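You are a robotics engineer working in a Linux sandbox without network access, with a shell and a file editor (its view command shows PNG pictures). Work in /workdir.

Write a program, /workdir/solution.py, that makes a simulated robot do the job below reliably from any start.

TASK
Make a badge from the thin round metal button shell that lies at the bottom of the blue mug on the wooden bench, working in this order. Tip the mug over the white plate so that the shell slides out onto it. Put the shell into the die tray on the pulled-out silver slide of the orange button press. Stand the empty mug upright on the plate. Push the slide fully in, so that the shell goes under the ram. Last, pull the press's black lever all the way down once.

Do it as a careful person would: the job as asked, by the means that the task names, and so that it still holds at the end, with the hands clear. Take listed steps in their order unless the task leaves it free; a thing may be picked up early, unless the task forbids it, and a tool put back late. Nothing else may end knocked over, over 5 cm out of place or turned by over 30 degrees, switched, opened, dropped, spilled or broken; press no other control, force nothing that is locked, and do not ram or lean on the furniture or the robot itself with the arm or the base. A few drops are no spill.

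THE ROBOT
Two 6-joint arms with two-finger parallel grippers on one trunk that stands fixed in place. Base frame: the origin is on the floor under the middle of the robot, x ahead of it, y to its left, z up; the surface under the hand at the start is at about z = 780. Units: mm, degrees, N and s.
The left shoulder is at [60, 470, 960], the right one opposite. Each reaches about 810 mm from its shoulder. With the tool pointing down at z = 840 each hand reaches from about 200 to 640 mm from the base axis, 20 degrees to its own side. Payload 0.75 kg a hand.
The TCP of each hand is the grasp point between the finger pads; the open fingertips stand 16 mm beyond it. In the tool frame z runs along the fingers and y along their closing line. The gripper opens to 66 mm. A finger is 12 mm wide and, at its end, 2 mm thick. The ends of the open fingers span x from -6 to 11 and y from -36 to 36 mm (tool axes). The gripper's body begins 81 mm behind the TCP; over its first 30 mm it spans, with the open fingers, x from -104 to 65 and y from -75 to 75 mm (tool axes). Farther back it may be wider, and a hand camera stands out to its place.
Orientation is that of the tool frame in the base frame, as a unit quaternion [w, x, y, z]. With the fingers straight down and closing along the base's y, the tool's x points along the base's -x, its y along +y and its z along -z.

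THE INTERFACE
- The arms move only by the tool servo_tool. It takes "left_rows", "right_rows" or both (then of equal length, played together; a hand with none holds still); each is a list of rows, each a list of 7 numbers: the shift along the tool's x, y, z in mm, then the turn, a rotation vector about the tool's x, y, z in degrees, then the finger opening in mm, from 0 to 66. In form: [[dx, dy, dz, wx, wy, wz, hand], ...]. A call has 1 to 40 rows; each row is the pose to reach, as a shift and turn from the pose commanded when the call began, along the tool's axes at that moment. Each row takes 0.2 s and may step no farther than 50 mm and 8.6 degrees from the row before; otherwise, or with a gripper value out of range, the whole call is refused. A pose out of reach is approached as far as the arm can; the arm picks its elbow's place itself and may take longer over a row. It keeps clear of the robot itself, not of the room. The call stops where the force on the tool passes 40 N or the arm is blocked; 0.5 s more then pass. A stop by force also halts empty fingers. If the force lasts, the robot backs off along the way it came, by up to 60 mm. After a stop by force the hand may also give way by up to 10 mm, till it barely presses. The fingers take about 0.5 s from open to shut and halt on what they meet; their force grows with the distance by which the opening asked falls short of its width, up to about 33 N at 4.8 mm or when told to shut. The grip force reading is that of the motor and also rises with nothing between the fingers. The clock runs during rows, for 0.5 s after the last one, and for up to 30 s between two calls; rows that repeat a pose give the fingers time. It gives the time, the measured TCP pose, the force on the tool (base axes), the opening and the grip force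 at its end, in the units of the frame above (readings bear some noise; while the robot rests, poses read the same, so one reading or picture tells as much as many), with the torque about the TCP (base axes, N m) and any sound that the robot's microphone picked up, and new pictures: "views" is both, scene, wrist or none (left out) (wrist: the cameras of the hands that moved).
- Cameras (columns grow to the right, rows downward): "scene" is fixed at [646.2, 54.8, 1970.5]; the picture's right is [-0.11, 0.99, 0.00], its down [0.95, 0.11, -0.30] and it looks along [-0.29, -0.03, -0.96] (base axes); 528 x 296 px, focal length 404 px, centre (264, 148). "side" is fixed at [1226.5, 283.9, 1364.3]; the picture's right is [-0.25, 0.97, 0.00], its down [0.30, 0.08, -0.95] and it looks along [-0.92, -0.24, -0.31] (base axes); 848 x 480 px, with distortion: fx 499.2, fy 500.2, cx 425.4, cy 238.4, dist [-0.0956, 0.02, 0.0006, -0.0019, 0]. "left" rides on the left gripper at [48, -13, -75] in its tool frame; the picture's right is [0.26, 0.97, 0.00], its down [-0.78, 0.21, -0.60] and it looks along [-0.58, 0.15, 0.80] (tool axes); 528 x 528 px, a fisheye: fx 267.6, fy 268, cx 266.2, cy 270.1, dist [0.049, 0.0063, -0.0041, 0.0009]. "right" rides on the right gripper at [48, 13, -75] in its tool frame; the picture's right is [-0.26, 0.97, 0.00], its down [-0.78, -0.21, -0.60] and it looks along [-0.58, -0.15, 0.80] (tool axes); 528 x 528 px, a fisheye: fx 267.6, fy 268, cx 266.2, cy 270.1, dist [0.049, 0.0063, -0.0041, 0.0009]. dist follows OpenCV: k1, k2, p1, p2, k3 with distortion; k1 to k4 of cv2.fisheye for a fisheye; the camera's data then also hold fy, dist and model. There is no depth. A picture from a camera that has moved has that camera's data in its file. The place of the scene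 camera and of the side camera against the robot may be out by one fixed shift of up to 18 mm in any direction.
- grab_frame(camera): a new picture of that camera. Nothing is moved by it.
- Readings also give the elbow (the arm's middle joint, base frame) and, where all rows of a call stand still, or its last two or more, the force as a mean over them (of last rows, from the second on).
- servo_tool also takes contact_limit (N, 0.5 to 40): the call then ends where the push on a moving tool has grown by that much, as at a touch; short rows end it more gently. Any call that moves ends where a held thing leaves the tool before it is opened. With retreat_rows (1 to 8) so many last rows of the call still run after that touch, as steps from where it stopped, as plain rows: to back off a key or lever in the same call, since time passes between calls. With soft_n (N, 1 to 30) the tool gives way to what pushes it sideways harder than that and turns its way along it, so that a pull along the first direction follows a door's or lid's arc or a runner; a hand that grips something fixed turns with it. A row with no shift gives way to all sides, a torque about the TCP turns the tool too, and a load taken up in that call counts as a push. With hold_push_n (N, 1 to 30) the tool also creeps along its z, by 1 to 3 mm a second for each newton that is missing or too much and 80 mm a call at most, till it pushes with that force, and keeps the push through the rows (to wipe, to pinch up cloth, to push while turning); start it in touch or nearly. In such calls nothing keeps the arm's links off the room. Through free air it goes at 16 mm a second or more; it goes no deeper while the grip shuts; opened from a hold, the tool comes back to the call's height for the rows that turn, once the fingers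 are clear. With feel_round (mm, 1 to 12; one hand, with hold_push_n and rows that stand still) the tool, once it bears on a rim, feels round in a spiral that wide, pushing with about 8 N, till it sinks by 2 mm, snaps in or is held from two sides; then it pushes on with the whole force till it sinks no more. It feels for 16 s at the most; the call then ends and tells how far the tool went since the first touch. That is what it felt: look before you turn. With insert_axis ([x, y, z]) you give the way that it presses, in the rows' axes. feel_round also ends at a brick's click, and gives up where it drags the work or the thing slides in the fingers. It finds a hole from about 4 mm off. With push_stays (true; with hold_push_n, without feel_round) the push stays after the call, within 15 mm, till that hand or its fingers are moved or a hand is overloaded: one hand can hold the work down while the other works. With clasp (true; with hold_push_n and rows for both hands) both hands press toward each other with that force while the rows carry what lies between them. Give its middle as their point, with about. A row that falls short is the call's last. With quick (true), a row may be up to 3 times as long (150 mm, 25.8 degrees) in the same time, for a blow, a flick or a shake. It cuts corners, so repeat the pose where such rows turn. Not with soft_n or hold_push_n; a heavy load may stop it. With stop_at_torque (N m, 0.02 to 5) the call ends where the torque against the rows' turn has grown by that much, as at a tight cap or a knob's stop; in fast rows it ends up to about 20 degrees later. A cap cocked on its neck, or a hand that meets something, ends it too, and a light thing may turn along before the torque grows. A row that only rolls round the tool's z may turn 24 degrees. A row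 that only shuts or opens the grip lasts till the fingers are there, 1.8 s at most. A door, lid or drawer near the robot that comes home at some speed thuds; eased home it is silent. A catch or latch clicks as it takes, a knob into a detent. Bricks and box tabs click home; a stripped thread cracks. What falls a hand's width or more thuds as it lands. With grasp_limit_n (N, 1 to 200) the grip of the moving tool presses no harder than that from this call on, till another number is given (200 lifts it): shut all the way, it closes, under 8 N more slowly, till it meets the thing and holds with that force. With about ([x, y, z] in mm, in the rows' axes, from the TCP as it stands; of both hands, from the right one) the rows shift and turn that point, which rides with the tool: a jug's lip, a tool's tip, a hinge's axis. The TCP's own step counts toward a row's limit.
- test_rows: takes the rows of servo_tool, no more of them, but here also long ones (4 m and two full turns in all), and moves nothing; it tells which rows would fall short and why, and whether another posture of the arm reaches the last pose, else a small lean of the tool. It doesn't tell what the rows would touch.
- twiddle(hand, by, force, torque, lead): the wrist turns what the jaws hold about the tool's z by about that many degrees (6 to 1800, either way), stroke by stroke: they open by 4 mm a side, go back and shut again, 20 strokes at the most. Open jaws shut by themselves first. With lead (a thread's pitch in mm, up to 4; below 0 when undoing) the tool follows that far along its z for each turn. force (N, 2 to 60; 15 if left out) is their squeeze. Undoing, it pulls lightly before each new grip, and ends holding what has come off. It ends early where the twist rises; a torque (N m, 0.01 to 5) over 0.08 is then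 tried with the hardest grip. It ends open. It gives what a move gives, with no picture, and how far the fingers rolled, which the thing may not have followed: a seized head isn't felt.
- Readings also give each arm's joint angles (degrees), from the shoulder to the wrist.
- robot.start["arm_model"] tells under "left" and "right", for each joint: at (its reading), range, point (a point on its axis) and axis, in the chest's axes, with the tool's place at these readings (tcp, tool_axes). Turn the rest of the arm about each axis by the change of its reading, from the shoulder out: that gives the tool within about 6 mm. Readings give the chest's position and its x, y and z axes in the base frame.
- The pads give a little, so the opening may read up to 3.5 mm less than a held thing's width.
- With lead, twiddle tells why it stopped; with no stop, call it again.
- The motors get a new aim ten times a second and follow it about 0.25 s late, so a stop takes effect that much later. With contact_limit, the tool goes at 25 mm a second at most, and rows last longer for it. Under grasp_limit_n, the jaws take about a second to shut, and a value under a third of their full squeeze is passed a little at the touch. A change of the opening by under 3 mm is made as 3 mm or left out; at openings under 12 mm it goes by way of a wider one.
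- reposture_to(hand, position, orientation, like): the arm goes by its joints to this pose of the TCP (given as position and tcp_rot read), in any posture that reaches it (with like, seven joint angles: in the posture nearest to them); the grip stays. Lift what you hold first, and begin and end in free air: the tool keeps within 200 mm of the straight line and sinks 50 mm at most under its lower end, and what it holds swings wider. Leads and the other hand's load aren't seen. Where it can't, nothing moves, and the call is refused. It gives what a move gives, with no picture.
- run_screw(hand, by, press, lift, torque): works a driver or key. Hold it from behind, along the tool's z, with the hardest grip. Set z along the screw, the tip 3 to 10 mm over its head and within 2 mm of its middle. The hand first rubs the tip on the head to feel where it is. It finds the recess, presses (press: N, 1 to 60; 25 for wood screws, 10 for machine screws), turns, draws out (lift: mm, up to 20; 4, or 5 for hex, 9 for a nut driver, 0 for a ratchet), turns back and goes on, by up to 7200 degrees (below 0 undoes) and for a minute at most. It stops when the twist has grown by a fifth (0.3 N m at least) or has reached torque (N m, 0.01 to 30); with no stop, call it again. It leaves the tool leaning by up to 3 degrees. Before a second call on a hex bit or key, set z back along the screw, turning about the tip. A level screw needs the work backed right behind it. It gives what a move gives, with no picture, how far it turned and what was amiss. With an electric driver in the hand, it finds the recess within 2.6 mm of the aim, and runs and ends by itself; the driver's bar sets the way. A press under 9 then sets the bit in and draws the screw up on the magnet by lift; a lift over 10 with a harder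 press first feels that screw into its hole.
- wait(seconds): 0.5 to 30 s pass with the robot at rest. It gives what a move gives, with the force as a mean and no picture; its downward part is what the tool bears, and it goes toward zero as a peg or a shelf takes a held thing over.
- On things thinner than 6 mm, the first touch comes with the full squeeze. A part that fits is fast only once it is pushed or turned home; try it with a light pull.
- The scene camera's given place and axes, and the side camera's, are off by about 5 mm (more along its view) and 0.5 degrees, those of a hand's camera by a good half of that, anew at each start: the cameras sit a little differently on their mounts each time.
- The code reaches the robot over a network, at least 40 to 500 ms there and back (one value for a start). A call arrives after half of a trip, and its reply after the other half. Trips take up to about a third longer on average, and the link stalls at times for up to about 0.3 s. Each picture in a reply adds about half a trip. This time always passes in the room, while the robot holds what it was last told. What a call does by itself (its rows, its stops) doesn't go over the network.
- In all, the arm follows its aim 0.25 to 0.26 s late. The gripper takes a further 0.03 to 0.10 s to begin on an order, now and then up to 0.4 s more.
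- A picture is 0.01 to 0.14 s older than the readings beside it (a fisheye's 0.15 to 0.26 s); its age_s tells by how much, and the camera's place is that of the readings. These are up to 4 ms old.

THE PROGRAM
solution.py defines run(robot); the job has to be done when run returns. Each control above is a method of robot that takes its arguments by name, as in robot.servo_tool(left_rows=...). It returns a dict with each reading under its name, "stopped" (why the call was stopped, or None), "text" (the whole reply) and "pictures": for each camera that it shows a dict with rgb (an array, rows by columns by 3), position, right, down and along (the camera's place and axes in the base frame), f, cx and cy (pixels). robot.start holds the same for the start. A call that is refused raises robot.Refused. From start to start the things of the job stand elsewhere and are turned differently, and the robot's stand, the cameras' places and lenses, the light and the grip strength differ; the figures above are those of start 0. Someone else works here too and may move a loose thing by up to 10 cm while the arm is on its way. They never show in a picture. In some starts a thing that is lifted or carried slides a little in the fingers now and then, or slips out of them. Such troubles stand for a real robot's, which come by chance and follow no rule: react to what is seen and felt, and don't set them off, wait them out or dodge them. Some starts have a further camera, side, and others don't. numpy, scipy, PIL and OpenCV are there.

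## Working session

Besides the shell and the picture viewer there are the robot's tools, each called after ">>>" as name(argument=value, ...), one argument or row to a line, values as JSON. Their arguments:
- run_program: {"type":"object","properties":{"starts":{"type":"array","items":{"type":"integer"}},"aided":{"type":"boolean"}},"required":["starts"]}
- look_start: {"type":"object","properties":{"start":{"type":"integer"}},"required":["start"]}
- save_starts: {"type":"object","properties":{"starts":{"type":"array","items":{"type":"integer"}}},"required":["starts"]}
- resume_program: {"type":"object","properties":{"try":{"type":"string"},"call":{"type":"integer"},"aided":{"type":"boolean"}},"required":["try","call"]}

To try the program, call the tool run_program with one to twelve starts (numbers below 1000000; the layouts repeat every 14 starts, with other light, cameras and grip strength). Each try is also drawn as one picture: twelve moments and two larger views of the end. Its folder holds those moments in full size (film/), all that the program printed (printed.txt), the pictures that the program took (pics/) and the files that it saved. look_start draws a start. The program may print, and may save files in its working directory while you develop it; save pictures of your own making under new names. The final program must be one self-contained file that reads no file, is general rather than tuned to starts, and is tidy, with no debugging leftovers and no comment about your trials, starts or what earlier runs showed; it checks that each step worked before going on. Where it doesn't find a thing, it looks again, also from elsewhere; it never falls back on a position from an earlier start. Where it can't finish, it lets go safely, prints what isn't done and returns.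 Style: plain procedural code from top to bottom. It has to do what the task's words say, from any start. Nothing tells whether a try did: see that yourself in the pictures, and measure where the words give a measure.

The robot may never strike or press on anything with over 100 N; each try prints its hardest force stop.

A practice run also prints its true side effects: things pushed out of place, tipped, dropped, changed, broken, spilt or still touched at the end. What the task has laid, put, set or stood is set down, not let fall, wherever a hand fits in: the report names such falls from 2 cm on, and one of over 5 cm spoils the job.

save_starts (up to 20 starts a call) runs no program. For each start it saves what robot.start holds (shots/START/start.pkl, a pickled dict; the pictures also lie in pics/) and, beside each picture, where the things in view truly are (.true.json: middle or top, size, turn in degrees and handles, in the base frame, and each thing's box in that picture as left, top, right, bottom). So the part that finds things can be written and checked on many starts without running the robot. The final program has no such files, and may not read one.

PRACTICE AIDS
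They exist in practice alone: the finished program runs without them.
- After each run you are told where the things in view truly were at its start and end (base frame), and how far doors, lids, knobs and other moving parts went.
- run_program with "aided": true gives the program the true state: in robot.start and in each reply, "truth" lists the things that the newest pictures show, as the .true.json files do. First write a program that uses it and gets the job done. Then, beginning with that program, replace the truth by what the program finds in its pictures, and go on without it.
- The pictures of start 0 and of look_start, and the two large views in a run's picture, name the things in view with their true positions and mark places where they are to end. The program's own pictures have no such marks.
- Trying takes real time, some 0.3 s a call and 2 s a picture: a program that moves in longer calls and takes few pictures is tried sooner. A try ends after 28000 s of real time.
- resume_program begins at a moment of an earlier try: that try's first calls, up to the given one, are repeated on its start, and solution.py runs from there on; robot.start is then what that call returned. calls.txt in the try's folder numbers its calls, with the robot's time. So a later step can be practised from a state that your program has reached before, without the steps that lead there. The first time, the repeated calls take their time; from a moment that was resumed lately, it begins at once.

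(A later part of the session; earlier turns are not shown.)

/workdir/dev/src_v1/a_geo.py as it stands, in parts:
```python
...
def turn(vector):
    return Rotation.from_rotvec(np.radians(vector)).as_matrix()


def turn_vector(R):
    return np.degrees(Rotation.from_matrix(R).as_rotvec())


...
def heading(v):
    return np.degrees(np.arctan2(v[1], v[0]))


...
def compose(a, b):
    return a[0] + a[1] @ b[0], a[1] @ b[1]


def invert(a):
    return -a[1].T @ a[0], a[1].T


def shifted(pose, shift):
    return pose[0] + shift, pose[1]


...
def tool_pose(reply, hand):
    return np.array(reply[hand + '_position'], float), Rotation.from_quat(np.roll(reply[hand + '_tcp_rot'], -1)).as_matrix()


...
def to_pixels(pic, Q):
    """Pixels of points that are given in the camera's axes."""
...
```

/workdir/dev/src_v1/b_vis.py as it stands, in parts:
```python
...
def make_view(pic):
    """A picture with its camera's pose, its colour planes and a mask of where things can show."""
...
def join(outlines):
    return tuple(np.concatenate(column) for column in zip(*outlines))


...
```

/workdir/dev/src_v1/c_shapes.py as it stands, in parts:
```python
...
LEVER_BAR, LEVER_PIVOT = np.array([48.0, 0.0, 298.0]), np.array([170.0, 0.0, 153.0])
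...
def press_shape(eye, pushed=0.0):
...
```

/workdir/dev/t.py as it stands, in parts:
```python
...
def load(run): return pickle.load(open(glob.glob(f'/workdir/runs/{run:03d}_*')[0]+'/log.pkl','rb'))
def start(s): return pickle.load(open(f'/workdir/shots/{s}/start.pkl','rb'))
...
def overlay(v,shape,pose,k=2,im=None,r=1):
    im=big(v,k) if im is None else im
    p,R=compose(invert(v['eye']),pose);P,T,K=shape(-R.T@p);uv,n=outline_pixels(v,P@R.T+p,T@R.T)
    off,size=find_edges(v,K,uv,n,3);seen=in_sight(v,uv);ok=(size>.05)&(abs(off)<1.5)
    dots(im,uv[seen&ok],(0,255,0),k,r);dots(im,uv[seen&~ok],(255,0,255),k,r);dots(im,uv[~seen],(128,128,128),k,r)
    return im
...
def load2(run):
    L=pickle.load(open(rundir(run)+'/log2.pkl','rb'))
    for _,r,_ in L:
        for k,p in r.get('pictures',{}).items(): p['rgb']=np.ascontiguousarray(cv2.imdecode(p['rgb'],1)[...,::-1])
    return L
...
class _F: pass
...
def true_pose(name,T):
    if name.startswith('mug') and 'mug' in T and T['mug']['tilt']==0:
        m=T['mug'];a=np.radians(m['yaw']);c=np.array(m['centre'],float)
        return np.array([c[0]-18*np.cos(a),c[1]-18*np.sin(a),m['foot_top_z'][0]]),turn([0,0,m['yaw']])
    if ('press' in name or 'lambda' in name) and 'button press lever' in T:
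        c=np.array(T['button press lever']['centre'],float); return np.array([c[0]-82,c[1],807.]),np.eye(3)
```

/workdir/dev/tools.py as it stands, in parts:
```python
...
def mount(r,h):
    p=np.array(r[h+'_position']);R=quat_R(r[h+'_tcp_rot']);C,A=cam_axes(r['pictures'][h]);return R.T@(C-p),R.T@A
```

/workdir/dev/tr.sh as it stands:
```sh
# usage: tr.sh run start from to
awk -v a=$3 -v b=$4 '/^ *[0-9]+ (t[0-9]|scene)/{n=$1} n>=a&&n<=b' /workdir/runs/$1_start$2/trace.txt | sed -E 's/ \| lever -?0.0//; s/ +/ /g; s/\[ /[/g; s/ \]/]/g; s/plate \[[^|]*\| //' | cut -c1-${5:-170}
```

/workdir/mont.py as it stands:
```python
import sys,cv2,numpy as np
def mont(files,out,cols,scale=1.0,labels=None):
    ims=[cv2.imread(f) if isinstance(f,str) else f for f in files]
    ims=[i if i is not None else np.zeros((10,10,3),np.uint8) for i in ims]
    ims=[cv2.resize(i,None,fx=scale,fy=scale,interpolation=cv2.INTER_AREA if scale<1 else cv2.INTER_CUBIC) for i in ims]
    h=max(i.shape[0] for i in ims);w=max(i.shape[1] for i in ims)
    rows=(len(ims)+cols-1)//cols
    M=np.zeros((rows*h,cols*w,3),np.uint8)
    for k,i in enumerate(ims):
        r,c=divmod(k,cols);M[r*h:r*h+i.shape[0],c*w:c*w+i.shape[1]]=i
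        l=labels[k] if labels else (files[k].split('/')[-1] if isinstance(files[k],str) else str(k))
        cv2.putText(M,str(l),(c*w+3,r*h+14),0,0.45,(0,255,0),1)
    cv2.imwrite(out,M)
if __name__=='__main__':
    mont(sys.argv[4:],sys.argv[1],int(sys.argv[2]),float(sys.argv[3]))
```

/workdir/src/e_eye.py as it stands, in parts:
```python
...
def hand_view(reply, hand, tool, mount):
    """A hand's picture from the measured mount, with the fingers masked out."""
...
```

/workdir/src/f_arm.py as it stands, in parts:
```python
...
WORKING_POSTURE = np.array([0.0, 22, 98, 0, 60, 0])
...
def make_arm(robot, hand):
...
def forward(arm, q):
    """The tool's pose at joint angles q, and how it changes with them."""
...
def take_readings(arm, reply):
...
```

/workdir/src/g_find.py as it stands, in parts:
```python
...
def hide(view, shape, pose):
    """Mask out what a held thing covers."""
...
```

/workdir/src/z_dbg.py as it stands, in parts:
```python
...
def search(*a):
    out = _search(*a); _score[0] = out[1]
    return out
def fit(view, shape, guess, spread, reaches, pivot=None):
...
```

View /workdir/m.png

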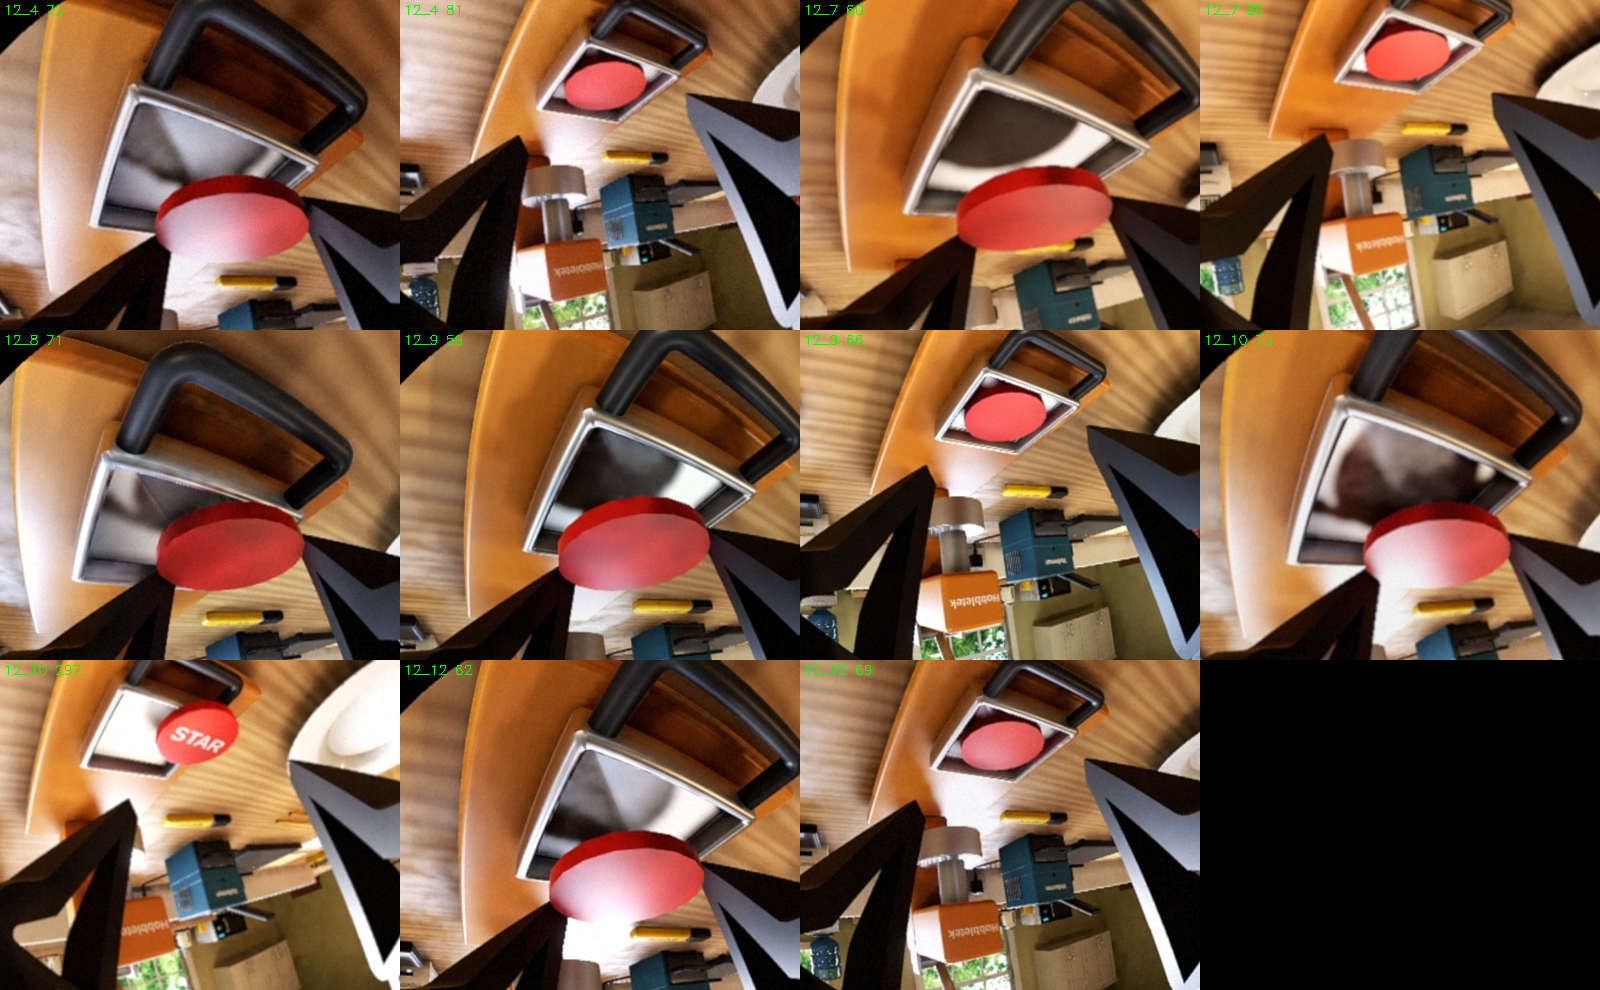

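```bash
cd /workdir; nproc; cat > dev/g6.py <<'E'
exec(open('/workdir/dev/t.py').read())
from multiprocessing import Pool
def items():
    out=[]
    for run in ('11_0','12_4','12_7','12_8','12_9','12_10','12_12'):
        L=load2(run);T={};n={}
        for i,(t,r,c) in enumerate(L):
            T.update({x['name']:x for x in r.get('truth') or []})
            if c.get('hand')=='right' and r.get('pictures') and any('press' in f[0] or 'lambda' in f[0] for f in c['fits']):
                if t=='seek/look' and c['held']: continue
                pushed=100-T['button press die slide']['now']
                if 3<pushed<99: continue
                n[t]=n.get(t,0)+1
                if n[t]>3: continue
                tool=c.get('pose') or tool_pose(r,'right')
                out.append(dict(run=run,i=i,t=t,r={k:r[k] for k in('pictures','right_finger_gap')},tool=tool,mount=c['mount'],held=c['held'],true=true_pose('press',T),pushed=100. if pushed>50 else 0.,shell=[f[1] for f in c['fits'] if 'shell' in f[0]]))
    return out
def view_of(o):
    v=hand_view(o['r'],'right',o['tool'],o['mount'])
    return hide(v,shell_shape,o['shell'][0]) if o['held'] else v
def ref(o):
    v=view_of(o);rng=np.random.default_rng(0);sh=lambda e:press_shape(e,o['pushed']);best=(None,-1)
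    for k in range(40):
        g=(o['true'][0]+rng.normal(0,7,3),turn(rng.normal(0,2.5,3)))
        p=fit(v,sh,g,[10,10,10,4,4,4],(14,8,4,2))
        if p[1]>best[1]: best=p
    return fit(v,sh,best[0],[10,10,10,4,4,4],(4,2))
if __name__=='__main__':
    O=items();t0=time.time()
    with Pool(4) as P: R=P.map(ref,O)
    print(time.time()-t0,len(O));ims=[];labs=[]
    for k,(o,(p,m)) in enumerate(zip(O,R)):
        o['ref']=p;o['m']=m;print(k,o['run'],o['i'],o['t'][:13],f'{m:.2f}',(p[0]-o['true'][0]).round(),turn_vector(p[1]).round())
    pickle.dump(O,open('dev/press_set.pkl','wb'))
E
OMP_NUM_THREADS=1 python dev/g6.py
```

```text
2
40.87618708610535 38
0 11_0 50 measure_shell 0.80 [-6.  6. -4.] [-3. -1.  3.]
1 11_0 52 measure_shell 0.63 [-3.  5. -2.] [-2. -2.  3.]
2 11_0 62 load_press/lo 0.74 [-3.  4. -3.] [-3. -1.  3.]
3 11_0 83 push_slide/lo 0.58 [ 2. 11.  7.] [-1. -0.  5.]
4 11_0 85 push_slide/lo 0.63 [-2. 12.  7.] [-1. -0.  5.]
5 11_0 93 push_slide/lo 0.90 [  8. -12.   5.] [-3. -2.  1.]
6 12_4 2 seek/look 0.71 [-3.  2. -2.] [1. 1. 1.]
7 12_4 60 measure_shell 0.68 [ 5. -2.  3.] [-1. -2.  0.]
8 12_4 72 measure_shell 0.73 [ 6. -4.  1.] [ 0. -2.  1.]
9 12_4 81 load_press/lo 0.72 [ 7. -3. -0.] [-0. -1. -1.]
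10 12_7 2 seek/look 0.72 [-3.  0. -3.] [-1.  1.  2.]
11 12_7 55 measure_shell 0.71 [ 5. -3.  3.] [-1. -1. -0.]
12 12_7 60 measure_shell 0.73 [ 2. -3.  1.] [-1. -1.  0.]
13 12_7 69 load_press/lo 0.82 [ 2. -2. -1.] [-1. -1. -1.]
14 12_7 87 push_slide/lo 0.73 [ 2. -2. -1.] [-1. -0. -1.]
15 12_7 90 push_slide/lo 0.63 [2. 0. 1.] [ 2. -0.  1.]
16 12_7 99 push_slide/lo 0.83 [-1. -2.  1.] [ 0. -1. -1.]
17 12_8 2 seek/look 0.73 [-4.  5. -2.] [-2. -1.  6.]
18 12_8 60 measure_shell 0.82 [ 4. -3.  6.] [-1. -2.  2.]
19 12_8 71 measure_shell 0.64 [ 9. -4.  6.] [-0. -3.  2.]
20 12_9 2 seek/look 0.78 [ 4. -4.  3.] [ 3.  0. -6.]
21 12_9 56 measure_shell 0.80 [-2. -1. -1.] [ 0.  1. -2.]
22 12_9 59 measure_shell 0.70 [-2.  0.  1.] [-0.  0. -1.]
23 12_9 66 load_press/lo 0.84 [-2. -1. -0.] [ 0.  0. -2.]
24 12_9 83 push_slide/lo 0.70 [-1.  1.  1.] [ 0. -1. -1.]
25 12_9 85 push_slide/lo 0.64 [-5.  2. -3.] [ 1.  5. -0.]
26 12_9 95 push_slide/lo 0.89 [-2.  2.  2.] [ 1. -1. -1.]
27 12_10 2 seek/look 0.75 [5. 9. 4.] [ 0. -2.  4.]
28 12_10 58 measure_shell 0.76 [ 2. -1.  3.] [-1. -3.  1.]
29 12_10 70 measure_shell 0.61 [ 4. -2. -0.] [-2. -3.  2.]
30 12_10 93 measure_shell 0.70 [ 9. -2.  0.] [-1. -6.  2.]
31 12_12 2 seek/look 0.76 [ 8. -4.  2.] [-4. -3.  0.]
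32 12_12 58 measure_shell 0.81 [ 1.  0. -1.] [-0.  1. -3.]
33 12_12 62 measure_shell 0.72 [-1.  2. -1.] [ 0. -0. -2.]
34 12_12 69 load_press/lo 0.72 [ 0.  1. -0.] [-0.  0. -2.]
35 12_12 86 push_slide/lo 0.61 [ 2. -0.  3.] [ 0. -0. -2.]
36 12_12 88 push_slide/lo 0.63 [ 1. -1.  1.] [ 1. -1. -2.]
37 12_12 96 push_slide/lo 0.92 [-1.  4.  2.] [ 1. -1. -2.]
```

```bash
cd /workdir; cat > dev/g7.py <<'E'
exec(open('/workdir/dev/g6.py').read().split("if __name__")[0])
O=pickle.load(open('dev/press_set.pkl','rb'))
ims=[];labs=[]
for k in [int(x) for x in sys.argv[1].split(',')]:
    o=O[k];ims.append(overlay(view_of(o),lambda e:press_shape(e,o['pushed']),o['ref'],2,r=2));labs.append(f"{k} {o['m']:.2f}")
mont(ims,'/workdir/m.png',3,.5,labs)
E
python dev/g7.py 19,29,18,25,27,36
```

```text
(no output)
```

View /workdir/m.png

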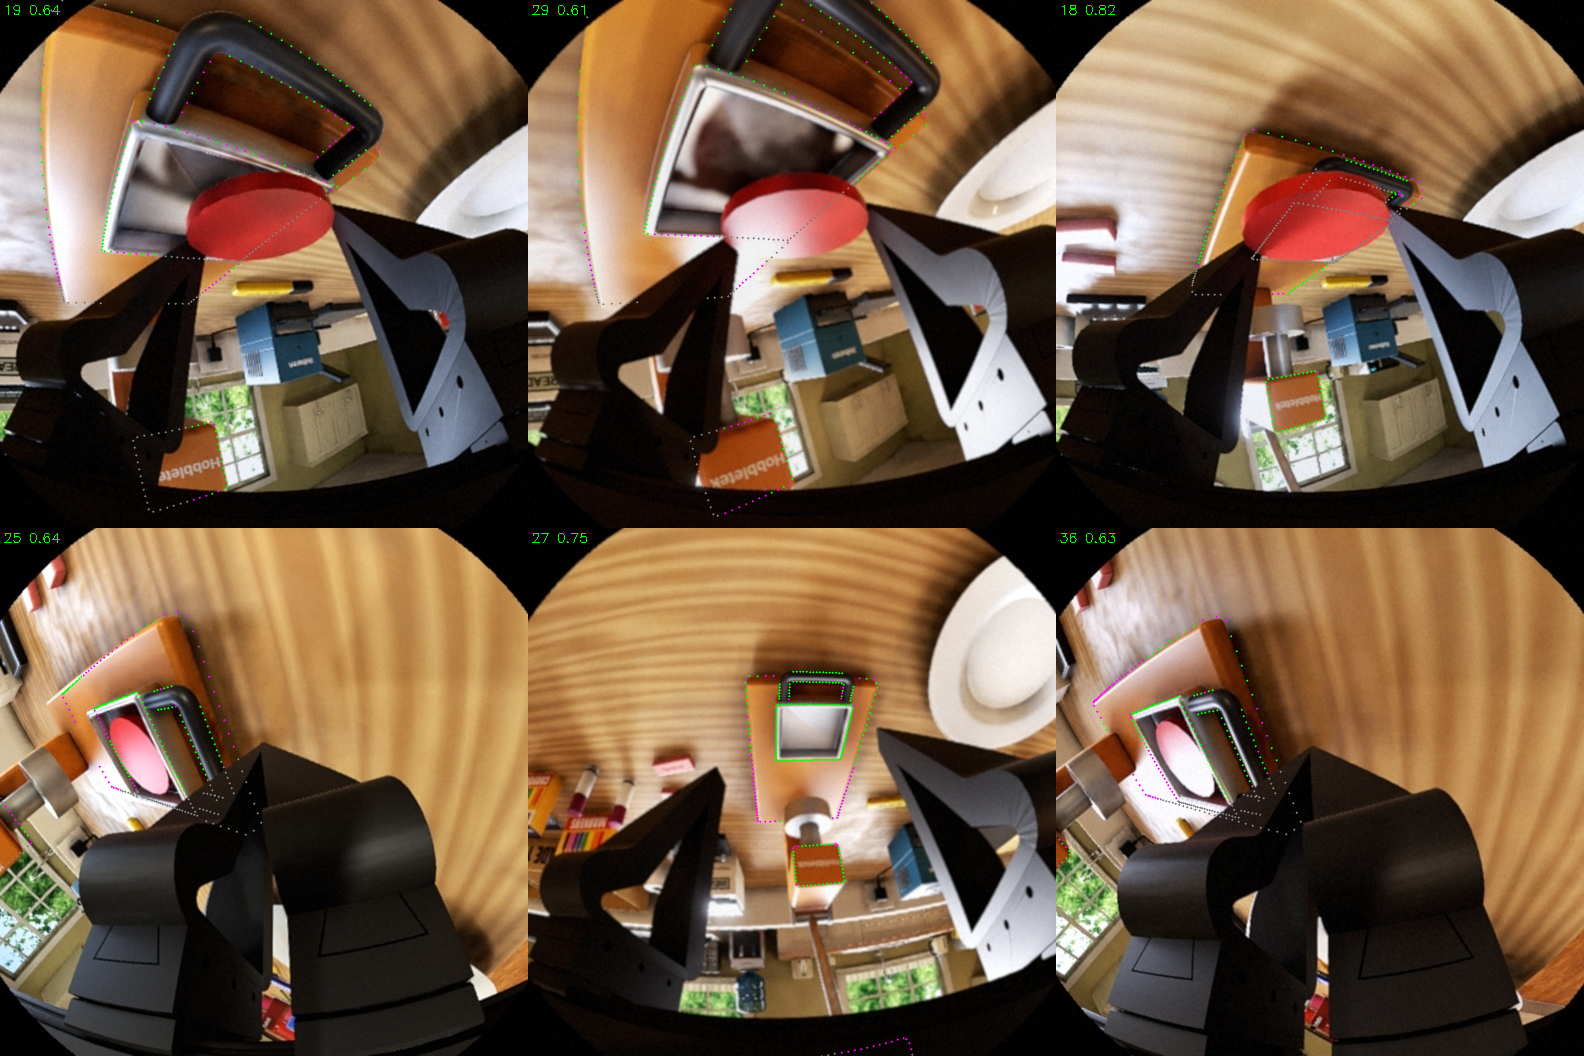

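```bash
cd /workdir; cat > dev/g8.py <<'E'
exec(open('/workdir/dev/t.py').read())
O=pickle.load(open('dev/press_set.pkl','rb'))
for run in ('12_4','12_7','12_8','12_9','12_10','12_12'):
    L=load2(run);f=_F();f.start=L[0][1];arm=make_arm(f,'right');obs=[]
    for o in O:
        if o['run']==run and not(o['t'].startswith('push') and o['m']<.66 and o['i'] in(85,88,90)):
            take_readings(arm,L[o['i']][1]);obs.append((arm['motors'],compose(invert(o['tool']),o['ref']),o))
    for tie in (0,1):
        d=np.zeros(6);S=[];last=None;out=[]
        for q,rel,o in obs:
            e0=compose(forward(arm,q+d)[0],rel)
            if last: out.append(f"{(e0[0]-last[0]).round().astype(int)}{np.linalg.norm(turn_vector(e0[1]@last[1].T)):.0f}")
            S.append((q,rel))
            def misfit(d):
                P=[compose(forward(arm,q+d)[0],rel) for q,rel in S]
                o=[(forward(arm,WORKING_POSTURE+d)[0][0]-forward(arm,WORKING_POSTURE)[0][0])/5,d/[3,2,2,5,3,4]]
                o+=[[(p[2]-807)/2,*np.degrees(R[:2,2])/1.5] for p,R in P]
                if tie:
                    X=np.array([[p[0]/2,p[1]/2,heading(R[:,0])/1.5] for p,R in P]);o.append((X-X.mean(0)).ravel())
                return np.concatenate(o)
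            d=least_squares(misfit,d,loss='soft_l1',f_scale=2).x
            last=compose(forward(arm,q+d)[0],rel)
            if tie: last=(np.r_[last[0][:2],807],turn([0,0,np.mean([heading(compose(forward(arm,q+d)[0],rel)[1][:,0]) for q,rel in S])]))
        print(run,tie,' '.join(out),'| abs',(last[0]-o['true'][0]).round(),round(heading(last[1][:,0])),'d',d.round(1))
E
python dev/g8.py
```

```text
12_4 0 [ 6 -6  3]3 [-1  0  0]1 [ 3  0 -1]1 | abs [ 5. -0. -0.] -1 d [ 0.8 -0.  -0.  -2.2 -0.3  3.3]
12_4 1 [ 6 -6  3]2 [-1  1  0]1 [ 3 -1 -1]1 | abs [ 5. -1.  0.] -1 d [ 0.9 -0.1  0.3 -2.3 -0.7  3.3]
12_7 0 [ 6 -5  3]2 [-1  1  0]1 [ 1  0 -1]0 [-1  0 -3]0 [-2  7  3]2 | abs [-0.  1.  1.] -1 d [ 0.2 -0.2  0.3 -0.5 -0.8  2.7]
12_7 1 [ 6 -5  3]2 [-1  1  1]0 [1 0 0]1 [ 0 -1 -1]1 [-2  6  2]1 | abs [ 0. -1.  0.] 0 d [ 0.3 -0.2  0.4 -0.8 -0.9  2.4]
12_8 0 [  8 -10   7]3 [ 1  0 -1]1 | abs [ 3. -3. -0.] 0 d [-0.1  0.1 -0.   0.2 -0.4  6.5]
12_8 1 [  8 -10   7]3 [1 0 0]1 | abs [ 2. -1.  0.] -1 d [ 0.2  0.1 -0.2 -0.5 -0.2  7.3]
12_9 0 [-4  4 -1]2 [-1  2  1]1 [ 1 -1 -1]0 [0 2 0]1 [0 7 3]1 | abs [-3.  2.  1.] 0 d [ 0.7  0.4 -0.3 -1.8  0.9 -4.3]
12_9 1 [-4  4  0]2 [-1  2  1]0 [1 0 0]0 [ 0  0 -1]1 [-1  3  3]1 | abs [-3.  0.  0.] 0 d [ 0.8  0.5 -0.5 -1.9  1.2 -4.4]
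12_10 0 [ 3 -9  3]3 [-3  1 -2]1 [1 0 1]1 | abs [-2.  2.  0.] -1 d [ 0.3  0.5 -0.8 -0.8  2.   5.3]
12_10 1 [ 3 -9  3]4 [-3  1 -1]0 [1 0 1]1 | abs [-2.  2.  0.] 0 d [ 0.2  0.5 -0.8 -0.6  2.2  4.3]
12_12 0 [-4  4 -1]2 [-2  3 -1]1 [ 1 -2  0]1 [1 0 3]1 [-1  9  2]1 | abs [-2.  2.  1.] -2 d [-2.   0.1 -0.1  5.1  0.9 -1.7]
12_12 1 [-4  4 -1]1 [-2  2 -1]0 [ 1 -1  0]1 [ 0 -2  0]1 [-2  5  2]1 | abs [-2.  0.  0.] -1 d [-1.9 -0.  -0.   4.9  0.9 -1.9]
```

```bash
cd /workdir; for s in 7 12; do echo == $s; grep "push_slide\|pull_lever" runs/012_start$s/trace.txt | sed -E 's/ +/ /g; s/\[ /[/g' | cut -c1-190 | tail -21; done; grep -n "40 N" runs/012_start12/calls.txt | cut -c1-300
```

```text
== 7
 93 t170 r push_slide [600 -198 816] err [-1.6 -0.7 -1.9] 0d g0.0 F[-19 -10 3] q[31 44 75 -24 36 -43] 
 94 t177 r push_slide [626 -197 815] err [-17.5 -0.4 -2.7] 1d g0.0 F[1 0 2] q[30 49 65 -21 40 -48] stopped in row 26 (right hand): the force on the tool changed by as mu 
 95 t178 r push_slide [626 -197 816] err [-17.8 -0.4 -2.6] 1d g0.0 F[-1 1 1] q[30 49 65 -21 40 -48] stopped in row 3 (right hand): the force on the tool changed by as muc 
 96 t180 r push_slide/move [583 -195 836] err [1.6 3.2 4. ] 1d g0.0 F[18 12 -5] q[32 39 81 -26 34 -41] 
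 97 t183 r push_slide/move [487 -205 969] err [-2.5 -0.8 3.2] 1d g50.3 F[14 9 -3] q[38 14 96 -24 46 -39] 
 98 t185 r push_slide/move [569 -228 1147] err [-2.8 1.9 -1.3] 0d g50.3 F[-3 -2 -4] q[35 10 81 -44 42 -35] 
 99 t186 r push_slide/look [569 -228 1147] g50.3 F[-3 -1 -4] q[35 10 81 -44 43 -35] 
100 t189 r pull_lever/move [609 -230 1133] err [-4.3 -6.6 10.1] 1d g50.3 F[-15 -11 -6] q[33 17 72 -46 44 -35] 
101 t190 r pull_lever/move [614 -222 1126] err [-0.2 1.5 3.4] 0d g50.3 F[-15 -10 -5] q[33 19 71 -46 44 -35] 
102 t191 r pull_lever/move [613 -222 1120] err [-0.4 2.1 -2.6] 1d g50.3 F[3 2 6] q[33 19 72 -45 43 -35] 
103 t192 r pull_lever/move [613 -225 1122] err [-0.4 -1.5 -0.8] 1d g50.3 F[-15 -11 -6] q[33 19 72 -45 44 -35] 
104 t194 r pull_lever/move [644 -226 1104] err [-0.1 -2.1 -1.8] 1d g50.3 F[-17 -9 -4] q[31 25 66 -44 42 -37] 
105 t197 r pull_lever/set_grip [645 -225 1104] g20.0 F[-6 -2 1] q[31 25 66 -44 42 -38] 
106 t202 r pull_lever [589 -227 1015] err [6. -3.1 9.6] 2d g18.9 F[3 1 8] q[35 19 94 -73 33 -1] 
107 t204 r pull_lever [584 -226 978] err [6. -2.8 12.2] 2d g18.5 F[-8 -3 11] q[36 22 98 -83 33 11] 
108 t206 r pull_lever [587 -226 977] err [8.6 -2.2 24. ] 3d g17.8 F[-4 -4 16] q[36 22 98 -87 33 14] 
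109 t207 r pull_lever/set_grip [587 -226 977] g17.8 F[-4 -5 16] q[36 22 98 -87 33 14] 
110 t212 r pull_lever [646 -225 1099] err [1.9 -0.4 -6.8] 1d g18.5 F[-15 -12 -3] q[31 25 66 -44 41 -38] 
111 t214 r pull_lever/set_grip [646 -225 1098] g50.3 F[8 6 5] q[31 25 66 -44 41 -37] 
112 t217 r pull_lever/move [607 -223 1130] err [1.8 0.4 2.5] 0d g50.3 F[19 10 3] q[34 18 73 -46 44 -35] 
113 t218 r pull_lever/move [520 -223 1175] err [-1.8 -0.3 1.4] 0d g50.3 F[16 10 5] q[41 4 83 -49 52 -31] 
== 12
 93 t180 r push_slide/move [630 -251 839] err [1.7 -2.5 4.8] 2d g0.0 F[23 11 -5] q[25 42 74 -22 37 -49] 
 94 t183 r push_slide/move [535 -248 972] err [-1.9 1.8 3.7] 1d g49.9 F[17 10 -2] q[30 17 90 -20 47 -49] 
 95 t185 r push_slide/move [614 -278 1153] err [-6.7 -1.7 3. ] 0d g49.9 F[-10 -5 -6] q[27 13 74 -37 41 -46] 
 96 t186 r push_slide/look [614 -278 1154] g49.9 F[-5 -2 -3] q[27 13 74 -37 41 -46] 
 97 t189 r pull_lever/move [664 -277 1129] err [-0.5 -3. 6.4] 1d g49.9 F[-20 -9 -7] q[25 23 65 -37 40 -46] 
 98 t190 r pull_lever/move [664 -277 1127] err [-0.2 -3.6 5.1] 1d g49.9 F[-18 -11 -7] q[25 23 65 -37 40 -47] 
 99 t192 r pull_lever/move [662 -275 1127] err [-1.9 -1.5 4.4] 0d g49.9 F[-21 -12 -8] q[25 23 64 -36 41 -47] 
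100 t193 r pull_lever/move [663 -274 1129] err [-1.6 -0.5 6.5] 1d g49.9 F[-10 -6 -1] q[25 23 64 -37 41 -45] 
101 t195 r pull_lever/move [693 -276 1110] err [-1.4 -1.4 5.5] 1d g49.9 F[-22 -10 -7] q[23 30 58 -35 40 -49] 
102 t196 r pull_lever/move [693 -275 1110] err [-1.8 -0.9 5.3] 1d g49.9 F[-22 -13 -8] q[23 30 57 -34 40 -49] 
103 t198 r pull_lever/move [692 -275 1109] err [-2.2 -0.7 3.9] 0d g49.9 F[-22 -12 -8] q[24 30 57 -35 41 -49] 
104 t199 r pull_lever/move [694 -274 1111] err [-0.8 0.1 6. ] 1d g49.9 F[-4 0 3] q[24 30 56 -35 40 -49] 
105 t201 r pull_lever/set_grip [694 -274 1106] g20.4 F[-18 -7 -1] q[24 30 57 -34 41 -49] 
106 t206 r pull_lever [637 -274 1014] err [3.6 -2.6 8.4] 2d g19.2 F[7 2 8] q[27 22 88 -68 28 -10] 
107 t208 r pull_lever [633 -274 980] err [4.5 -3. 14.3] 2d g18.7 F[2 2 10] q[27 24 93 -82 27 6] 
108 t210 r pull_lever [633 -274 980] err [5.2 -3.1 26.9] 3d g18.7 F[-9 0 18] q[27 25 93 -86 26 9] 
109 t211 r pull_lever/set_grip [633 -274 979] g18.7 F[-10 -2 16] q[27 25 93 -86 27 10] 
110 t216 r pull_lever [693 -274 1100] err [-1.6 0.3 -5.5] 1d g18.5 F[-22 -12 -6] q[23 30 58 -34 40 -49] 
111 t217 r pull_lever/set_grip [694 -276 1102] g50.4 F[-17 -9 -7] q[23 30 58 -35 40 -49] 
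112 t219 r pull_lever/move [653 -273 1125] err [-2.4 0.3 -2.7] 1d g50.4 F[22 11 5] q[26 22 67 -37 40 -46] 
113 t221 r pull_lever/move [571 -270 1178] err [-1.7 1.7 3.9] 0d g50.4 F[18 10 7] q[31 7 78 -40 47 -42] 
```

```bash
cd /workdir; grep "push_slide \[" runs/012_start12/trace.txt | sed -E 's/ +/ /g; s/\[ /[/g' | cut -c1-220; cat > dev/g9.py <<'E'
exec(open('/workdir/dev/t.py').read())
for run in ('12_12','12_7','12_9'):
  L=load2(run)
  for t,r,c in L:
    if r.get('stopped'): print(run,c['n'],r['stopped'][:260])
E
python dev/g9.py
```

```text
 90 t170 r push_slide [646 -249 817] err [-1.7 -0.5 -1.7] 1d g0.0 F[-24 -11 3] q[24 48 67 -19 39 -53] 
 91 t177 r push_slide [674 -249 816] err [-15.7 -0.9 -3.3] 1d g0.0 F[10 5 3] q[23 54 54 -16 45 -57] stopped in row 28 (right hand): the force on the tool passed its limit 
 92 t178 r push_slide [674 -249 815] err [-16.2 -0.6 -3.6] 2d g0.0 F[16 10 1] q[23 54 54 -16 46 -57] stopped in row 3 (right hand): the force on the tool changed by as muc 
12_12 91 stopped in row 28 (right hand): the force on the tool passed its limit at 40 N (the readings are from after the stop); the commanded pose is now the measured one
12_12 92 stopped in row 3 (right hand): the force on the tool changed by as much as was asked; the commanded pose now lies on the row's line, as far along as the tool got
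12_7 94 stopped in row 26 (right hand): the force on the tool changed by as much as was asked; the commanded pose now lies on the row's line, as far along as the tool got
12_7 95 stopped in row 3 (right hand): the force on the tool changed by as much as was asked; the commanded pose now lies on the row's line, as far along as the tool got
12_9 90 stopped in row 35 (right hand): the force on the tool changed by as much as was asked; the commanded pose now lies on the row's line, as far along as the tool got
12_9 91 stopped in row 5 (right hand): the force on the tool changed by as much as was asked; the commanded pose now lies on the row's line, as far along as the tool got
```

```bash
cd /workdir; cat > dev/ed.py <<'E'
def sub(f,pairs):
    f='/workdir/src/'+f; s=open(f).read()
    for a,b in pairs:
        assert s.count(a)==1,(f,a,s.count(a))
        s=s.replace(a,b)
    open(f,'w').write(s)
def fun(f,name,new):
    import re
    f='/workdir/src/'+f; s=open(f).read()
    m=re.search(r'^def '+name+r'\(.*?(?=^\S|\Z)',s[:],re.S|re.M)
    a=s.index('def '+name+'('); m=re.search(r'\n\n\n(?=\S)|\n*\Z',s[a:]); b=a+m.start()
    open(f,'w').write(s[:a]+new.strip('\n')+s[b:])
E
python - <<'E'
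exec(open('/workdir/dev/ed.py').read())
fun('e_eye.py','hand_view','''
def hand_view(reply, hand, tool, mount):
    """A hand's picture from the measured mount, with the fingers and the gripper's body masked out."""
    view = make_view(reply['pictures'][hand])
    view.update(eye=compose(tool, mount), tool=tool)
    finger = np.array([[-36, 8, -80], [-1.35, 0, 15.6], [7.8, 0, 15.6], [7.8, 3, 15.6], [15, 18, -20], [27, 27, -32], [30, 50, -55], [0, 60, -80]])
    finger[:, 1] += reply[hand + '_finger_gap'] / 2
    body = np.array([[-50, -90, -57], [-50, 90, -57], [-50, 90, -130], [-50, -90, -130]])
    for corners in (finger, finger * [1, -1, 1], body):
        edge = np.linspace(corners, np.roll(corners, -1, 0), 8, axis=1).reshape(-1, 3)
        uv = to_pixels(view, (edge - mount[0]) @ mount[1]).round().astype(np.int32)
        cv2.fillPoly(view['free'], [uv], 0)
        cv2.polylines(view['free'], [uv], True, 0, 7)
    return view
''')
fun('g_find.py','locate','''
def locate(view, shape, guess, slack, radius=130, yaws=(0,), enough=0.6):
    """A thing's pose in a hand's picture: close to a guess, or else within a radius of it."""
    for reach, turns in ((12, (0,)), (radius, yaws)):
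        found = search(view, shape, guess, reach, slack, turns)[0]
        starts = [shifted(pose, shift) for pose in (guess, found) for shift in np.vstack([np.zeros(3), 6 * np.eye(3), -6 * np.eye(3)])]
        pose = max((fit(view, shape, start, [10, 10, 10, 4, 4, 4], (14, 8, 4, 2)) for start in starts), key=lambda entry: entry[1])[0]
        pose, match = fit(view, shape, pose, [10, 10, 10, 4, 4, 4], (8, 4, 2))
        if match > enough:
            return pose
    return None
''')
E
cat > dev/g10.py <<'E'
exec(open('/workdir/dev/g6.py').read().split("if __name__")[0])
O=pickle.load(open('dev/press_set.pkl','rb'))
def one(o):
    v=view_of(o);rng=np.random.default_rng(1);sh=lambda e:press_shape(e,o['pushed']);out=[]
    at=LEVER_BAR if o['pushed'] else np.zeros(3)
    for k in range(4):
        g=(o['ref'][0]+rng.normal(0,4,3),turn(rng.normal(0,1.5,3))@o['ref'][1])
        p=locate(v,sh,g,4,40,(-8,0,8),.5)
        out.append('none' if p is None else f"{np.linalg.norm(p[0]+p[1]@at-o['ref'][0]-o['ref'][1]@at):.1f}/{fit(v,sh,p,[1]*6,())[1]:.2f}")
    return out
if __name__=='__main__':
    t0=time.time()
    with Pool(2) as P: R=P.map(one,O)
    print(time.time()-t0)
    for k,(o,r) in enumerate(zip(O,R)): print(k,o['t'][:9],f"{o['m']:.2f}",*r)
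    v=view_of(O[27]);im=big(v,1);im[v['free']==0]=im[v['free']==0]//2+[90,0,90];v=view_of(O[29]);im2=big(v,1);im2[v['free']==0]=im2[v['free']==0]//2+[90,0,90];cv2.imwrite('m.png',np.hstack([im,im2]))
E
OMP_NUM_THREADS=1 python dev/g10.py
```

```text
58.11696982383728
0 measure_s 0.80 0.0/0.80 0.0/0.80 0.0/0.80 0.0/0.80
1 measure_s 0.63 0.1/0.63 0.1/0.63 0.1/0.63 0.1/0.63
2 load_pres 0.74 0.0/0.73 0.0/0.73 0.0/0.73 0.0/0.73
3 push_slid 0.58 0.0/0.58 0.0/0.58 0.0/0.58 0.0/0.58
4 push_slid 0.63 0.1/0.64 0.1/0.64 0.1/0.64 0.1/0.64
5 push_slid 0.90 0.1/0.90 0.1/0.90 0.1/0.90 0.1/0.90
6 seek/look 0.71 0.7/0.73 0.7/0.73 0.7/0.73 0.7/0.73
7 measure_s 0.68 0.0/0.68 0.0/0.68 0.0/0.68 0.0/0.68
8 measure_s 0.73 0.0/0.73 0.0/0.73 0.0/0.73 0.0/0.73
9 load_pres 0.72 0.2/0.71 0.2/0.71 0.2/0.71 0.2/0.71
10 seek/look 0.72 0.1/0.75 0.1/0.74 0.1/0.74 0.1/0.76
11 measure_s 0.71 1.2/0.75 0.8/0.75 0.9/0.75 0.8/0.75
12 measure_s 0.73 0.0/0.74 0.0/0.74 0.0/0.74 0.0/0.74
13 load_pres 0.82 0.1/0.86 0.1/0.86 0.1/0.86 0.1/0.86
14 push_slid 0.73 0.0/0.73 0.0/0.73 0.0/0.73 0.0/0.73
15 push_slid 0.63 0.1/0.63 0.1/0.63 0.1/0.63 0.1/0.63
16 push_slid 0.83 0.3/0.83 0.2/0.83 0.3/0.83 0.2/0.83
17 seek/look 0.73 0.0/0.81 0.0/0.81 0.0/0.81 0.0/0.81
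18 measure_s 0.82 0.1/0.82 0.0/0.82 0.0/0.82 0.0/0.82
19 measure_s 0.64 0.3/0.71 0.3/0.72 0.3/0.71 0.3/0.71
20 seek/look 0.78 0.7/0.82 0.7/0.82 0.7/0.82 0.7/0.82
21 measure_s 0.80 0.2/0.80 0.2/0.80 0.2/0.80 0.2/0.80
22 measure_s 0.70 0.2/0.73 0.1/0.71 0.2/0.73 0.1/0.71
23 load_pres 0.84 0.0/0.84 0.0/0.84 0.0/0.84 0.0/0.84
24 push_slid 0.70 0.0/0.71 0.0/0.71 0.0/0.71 0.0/0.71
25 push_slid 0.64 0.1/0.64 0.1/0.64 0.1/0.64 0.1/0.64
26 push_slid 0.89 0.0/0.89 0.0/0.89 0.0/0.89 0.0/0.89
27 seek/look 0.75 0.0/0.80 0.0/0.80 0.0/0.80 0.0/0.80
28 measure_s 0.76 0.0/0.76 0.0/0.76 0.0/0.76 0.0/0.76
29 measure_s 0.61 0.7/0.66 0.7/0.65 0.7/0.65 0.7/0.65
30 measure_s 0.70 0.0/0.73 0.0/0.73 0.0/0.73 0.0/0.73
31 seek/look 0.76 0.7/0.78 0.7/0.78 0.7/0.78 0.7/0.78
32 measure_s 0.81 0.0/0.81 0.0/0.81 0.0/0.81 0.0/0.81
33 measure_s 0.72 0.0/0.72 0.0/0.72 0.0/0.72 0.0/0.72
34 load_pres 0.72 0.0/0.72 0.0/0.72 0.0/0.72 0.0/0.72
35 push_slid 0.61 0.0/0.61 0.0/0.61 0.0/0.61 0.0/0.61
36 push_slid 0.63 1.2/0.57 1.3/0.57 1.1/0.58 1.1/0.59
37 push_slid 0.92 0.0/0.92 0.0/0.92 0.0/0.92 0.0/0.92
```

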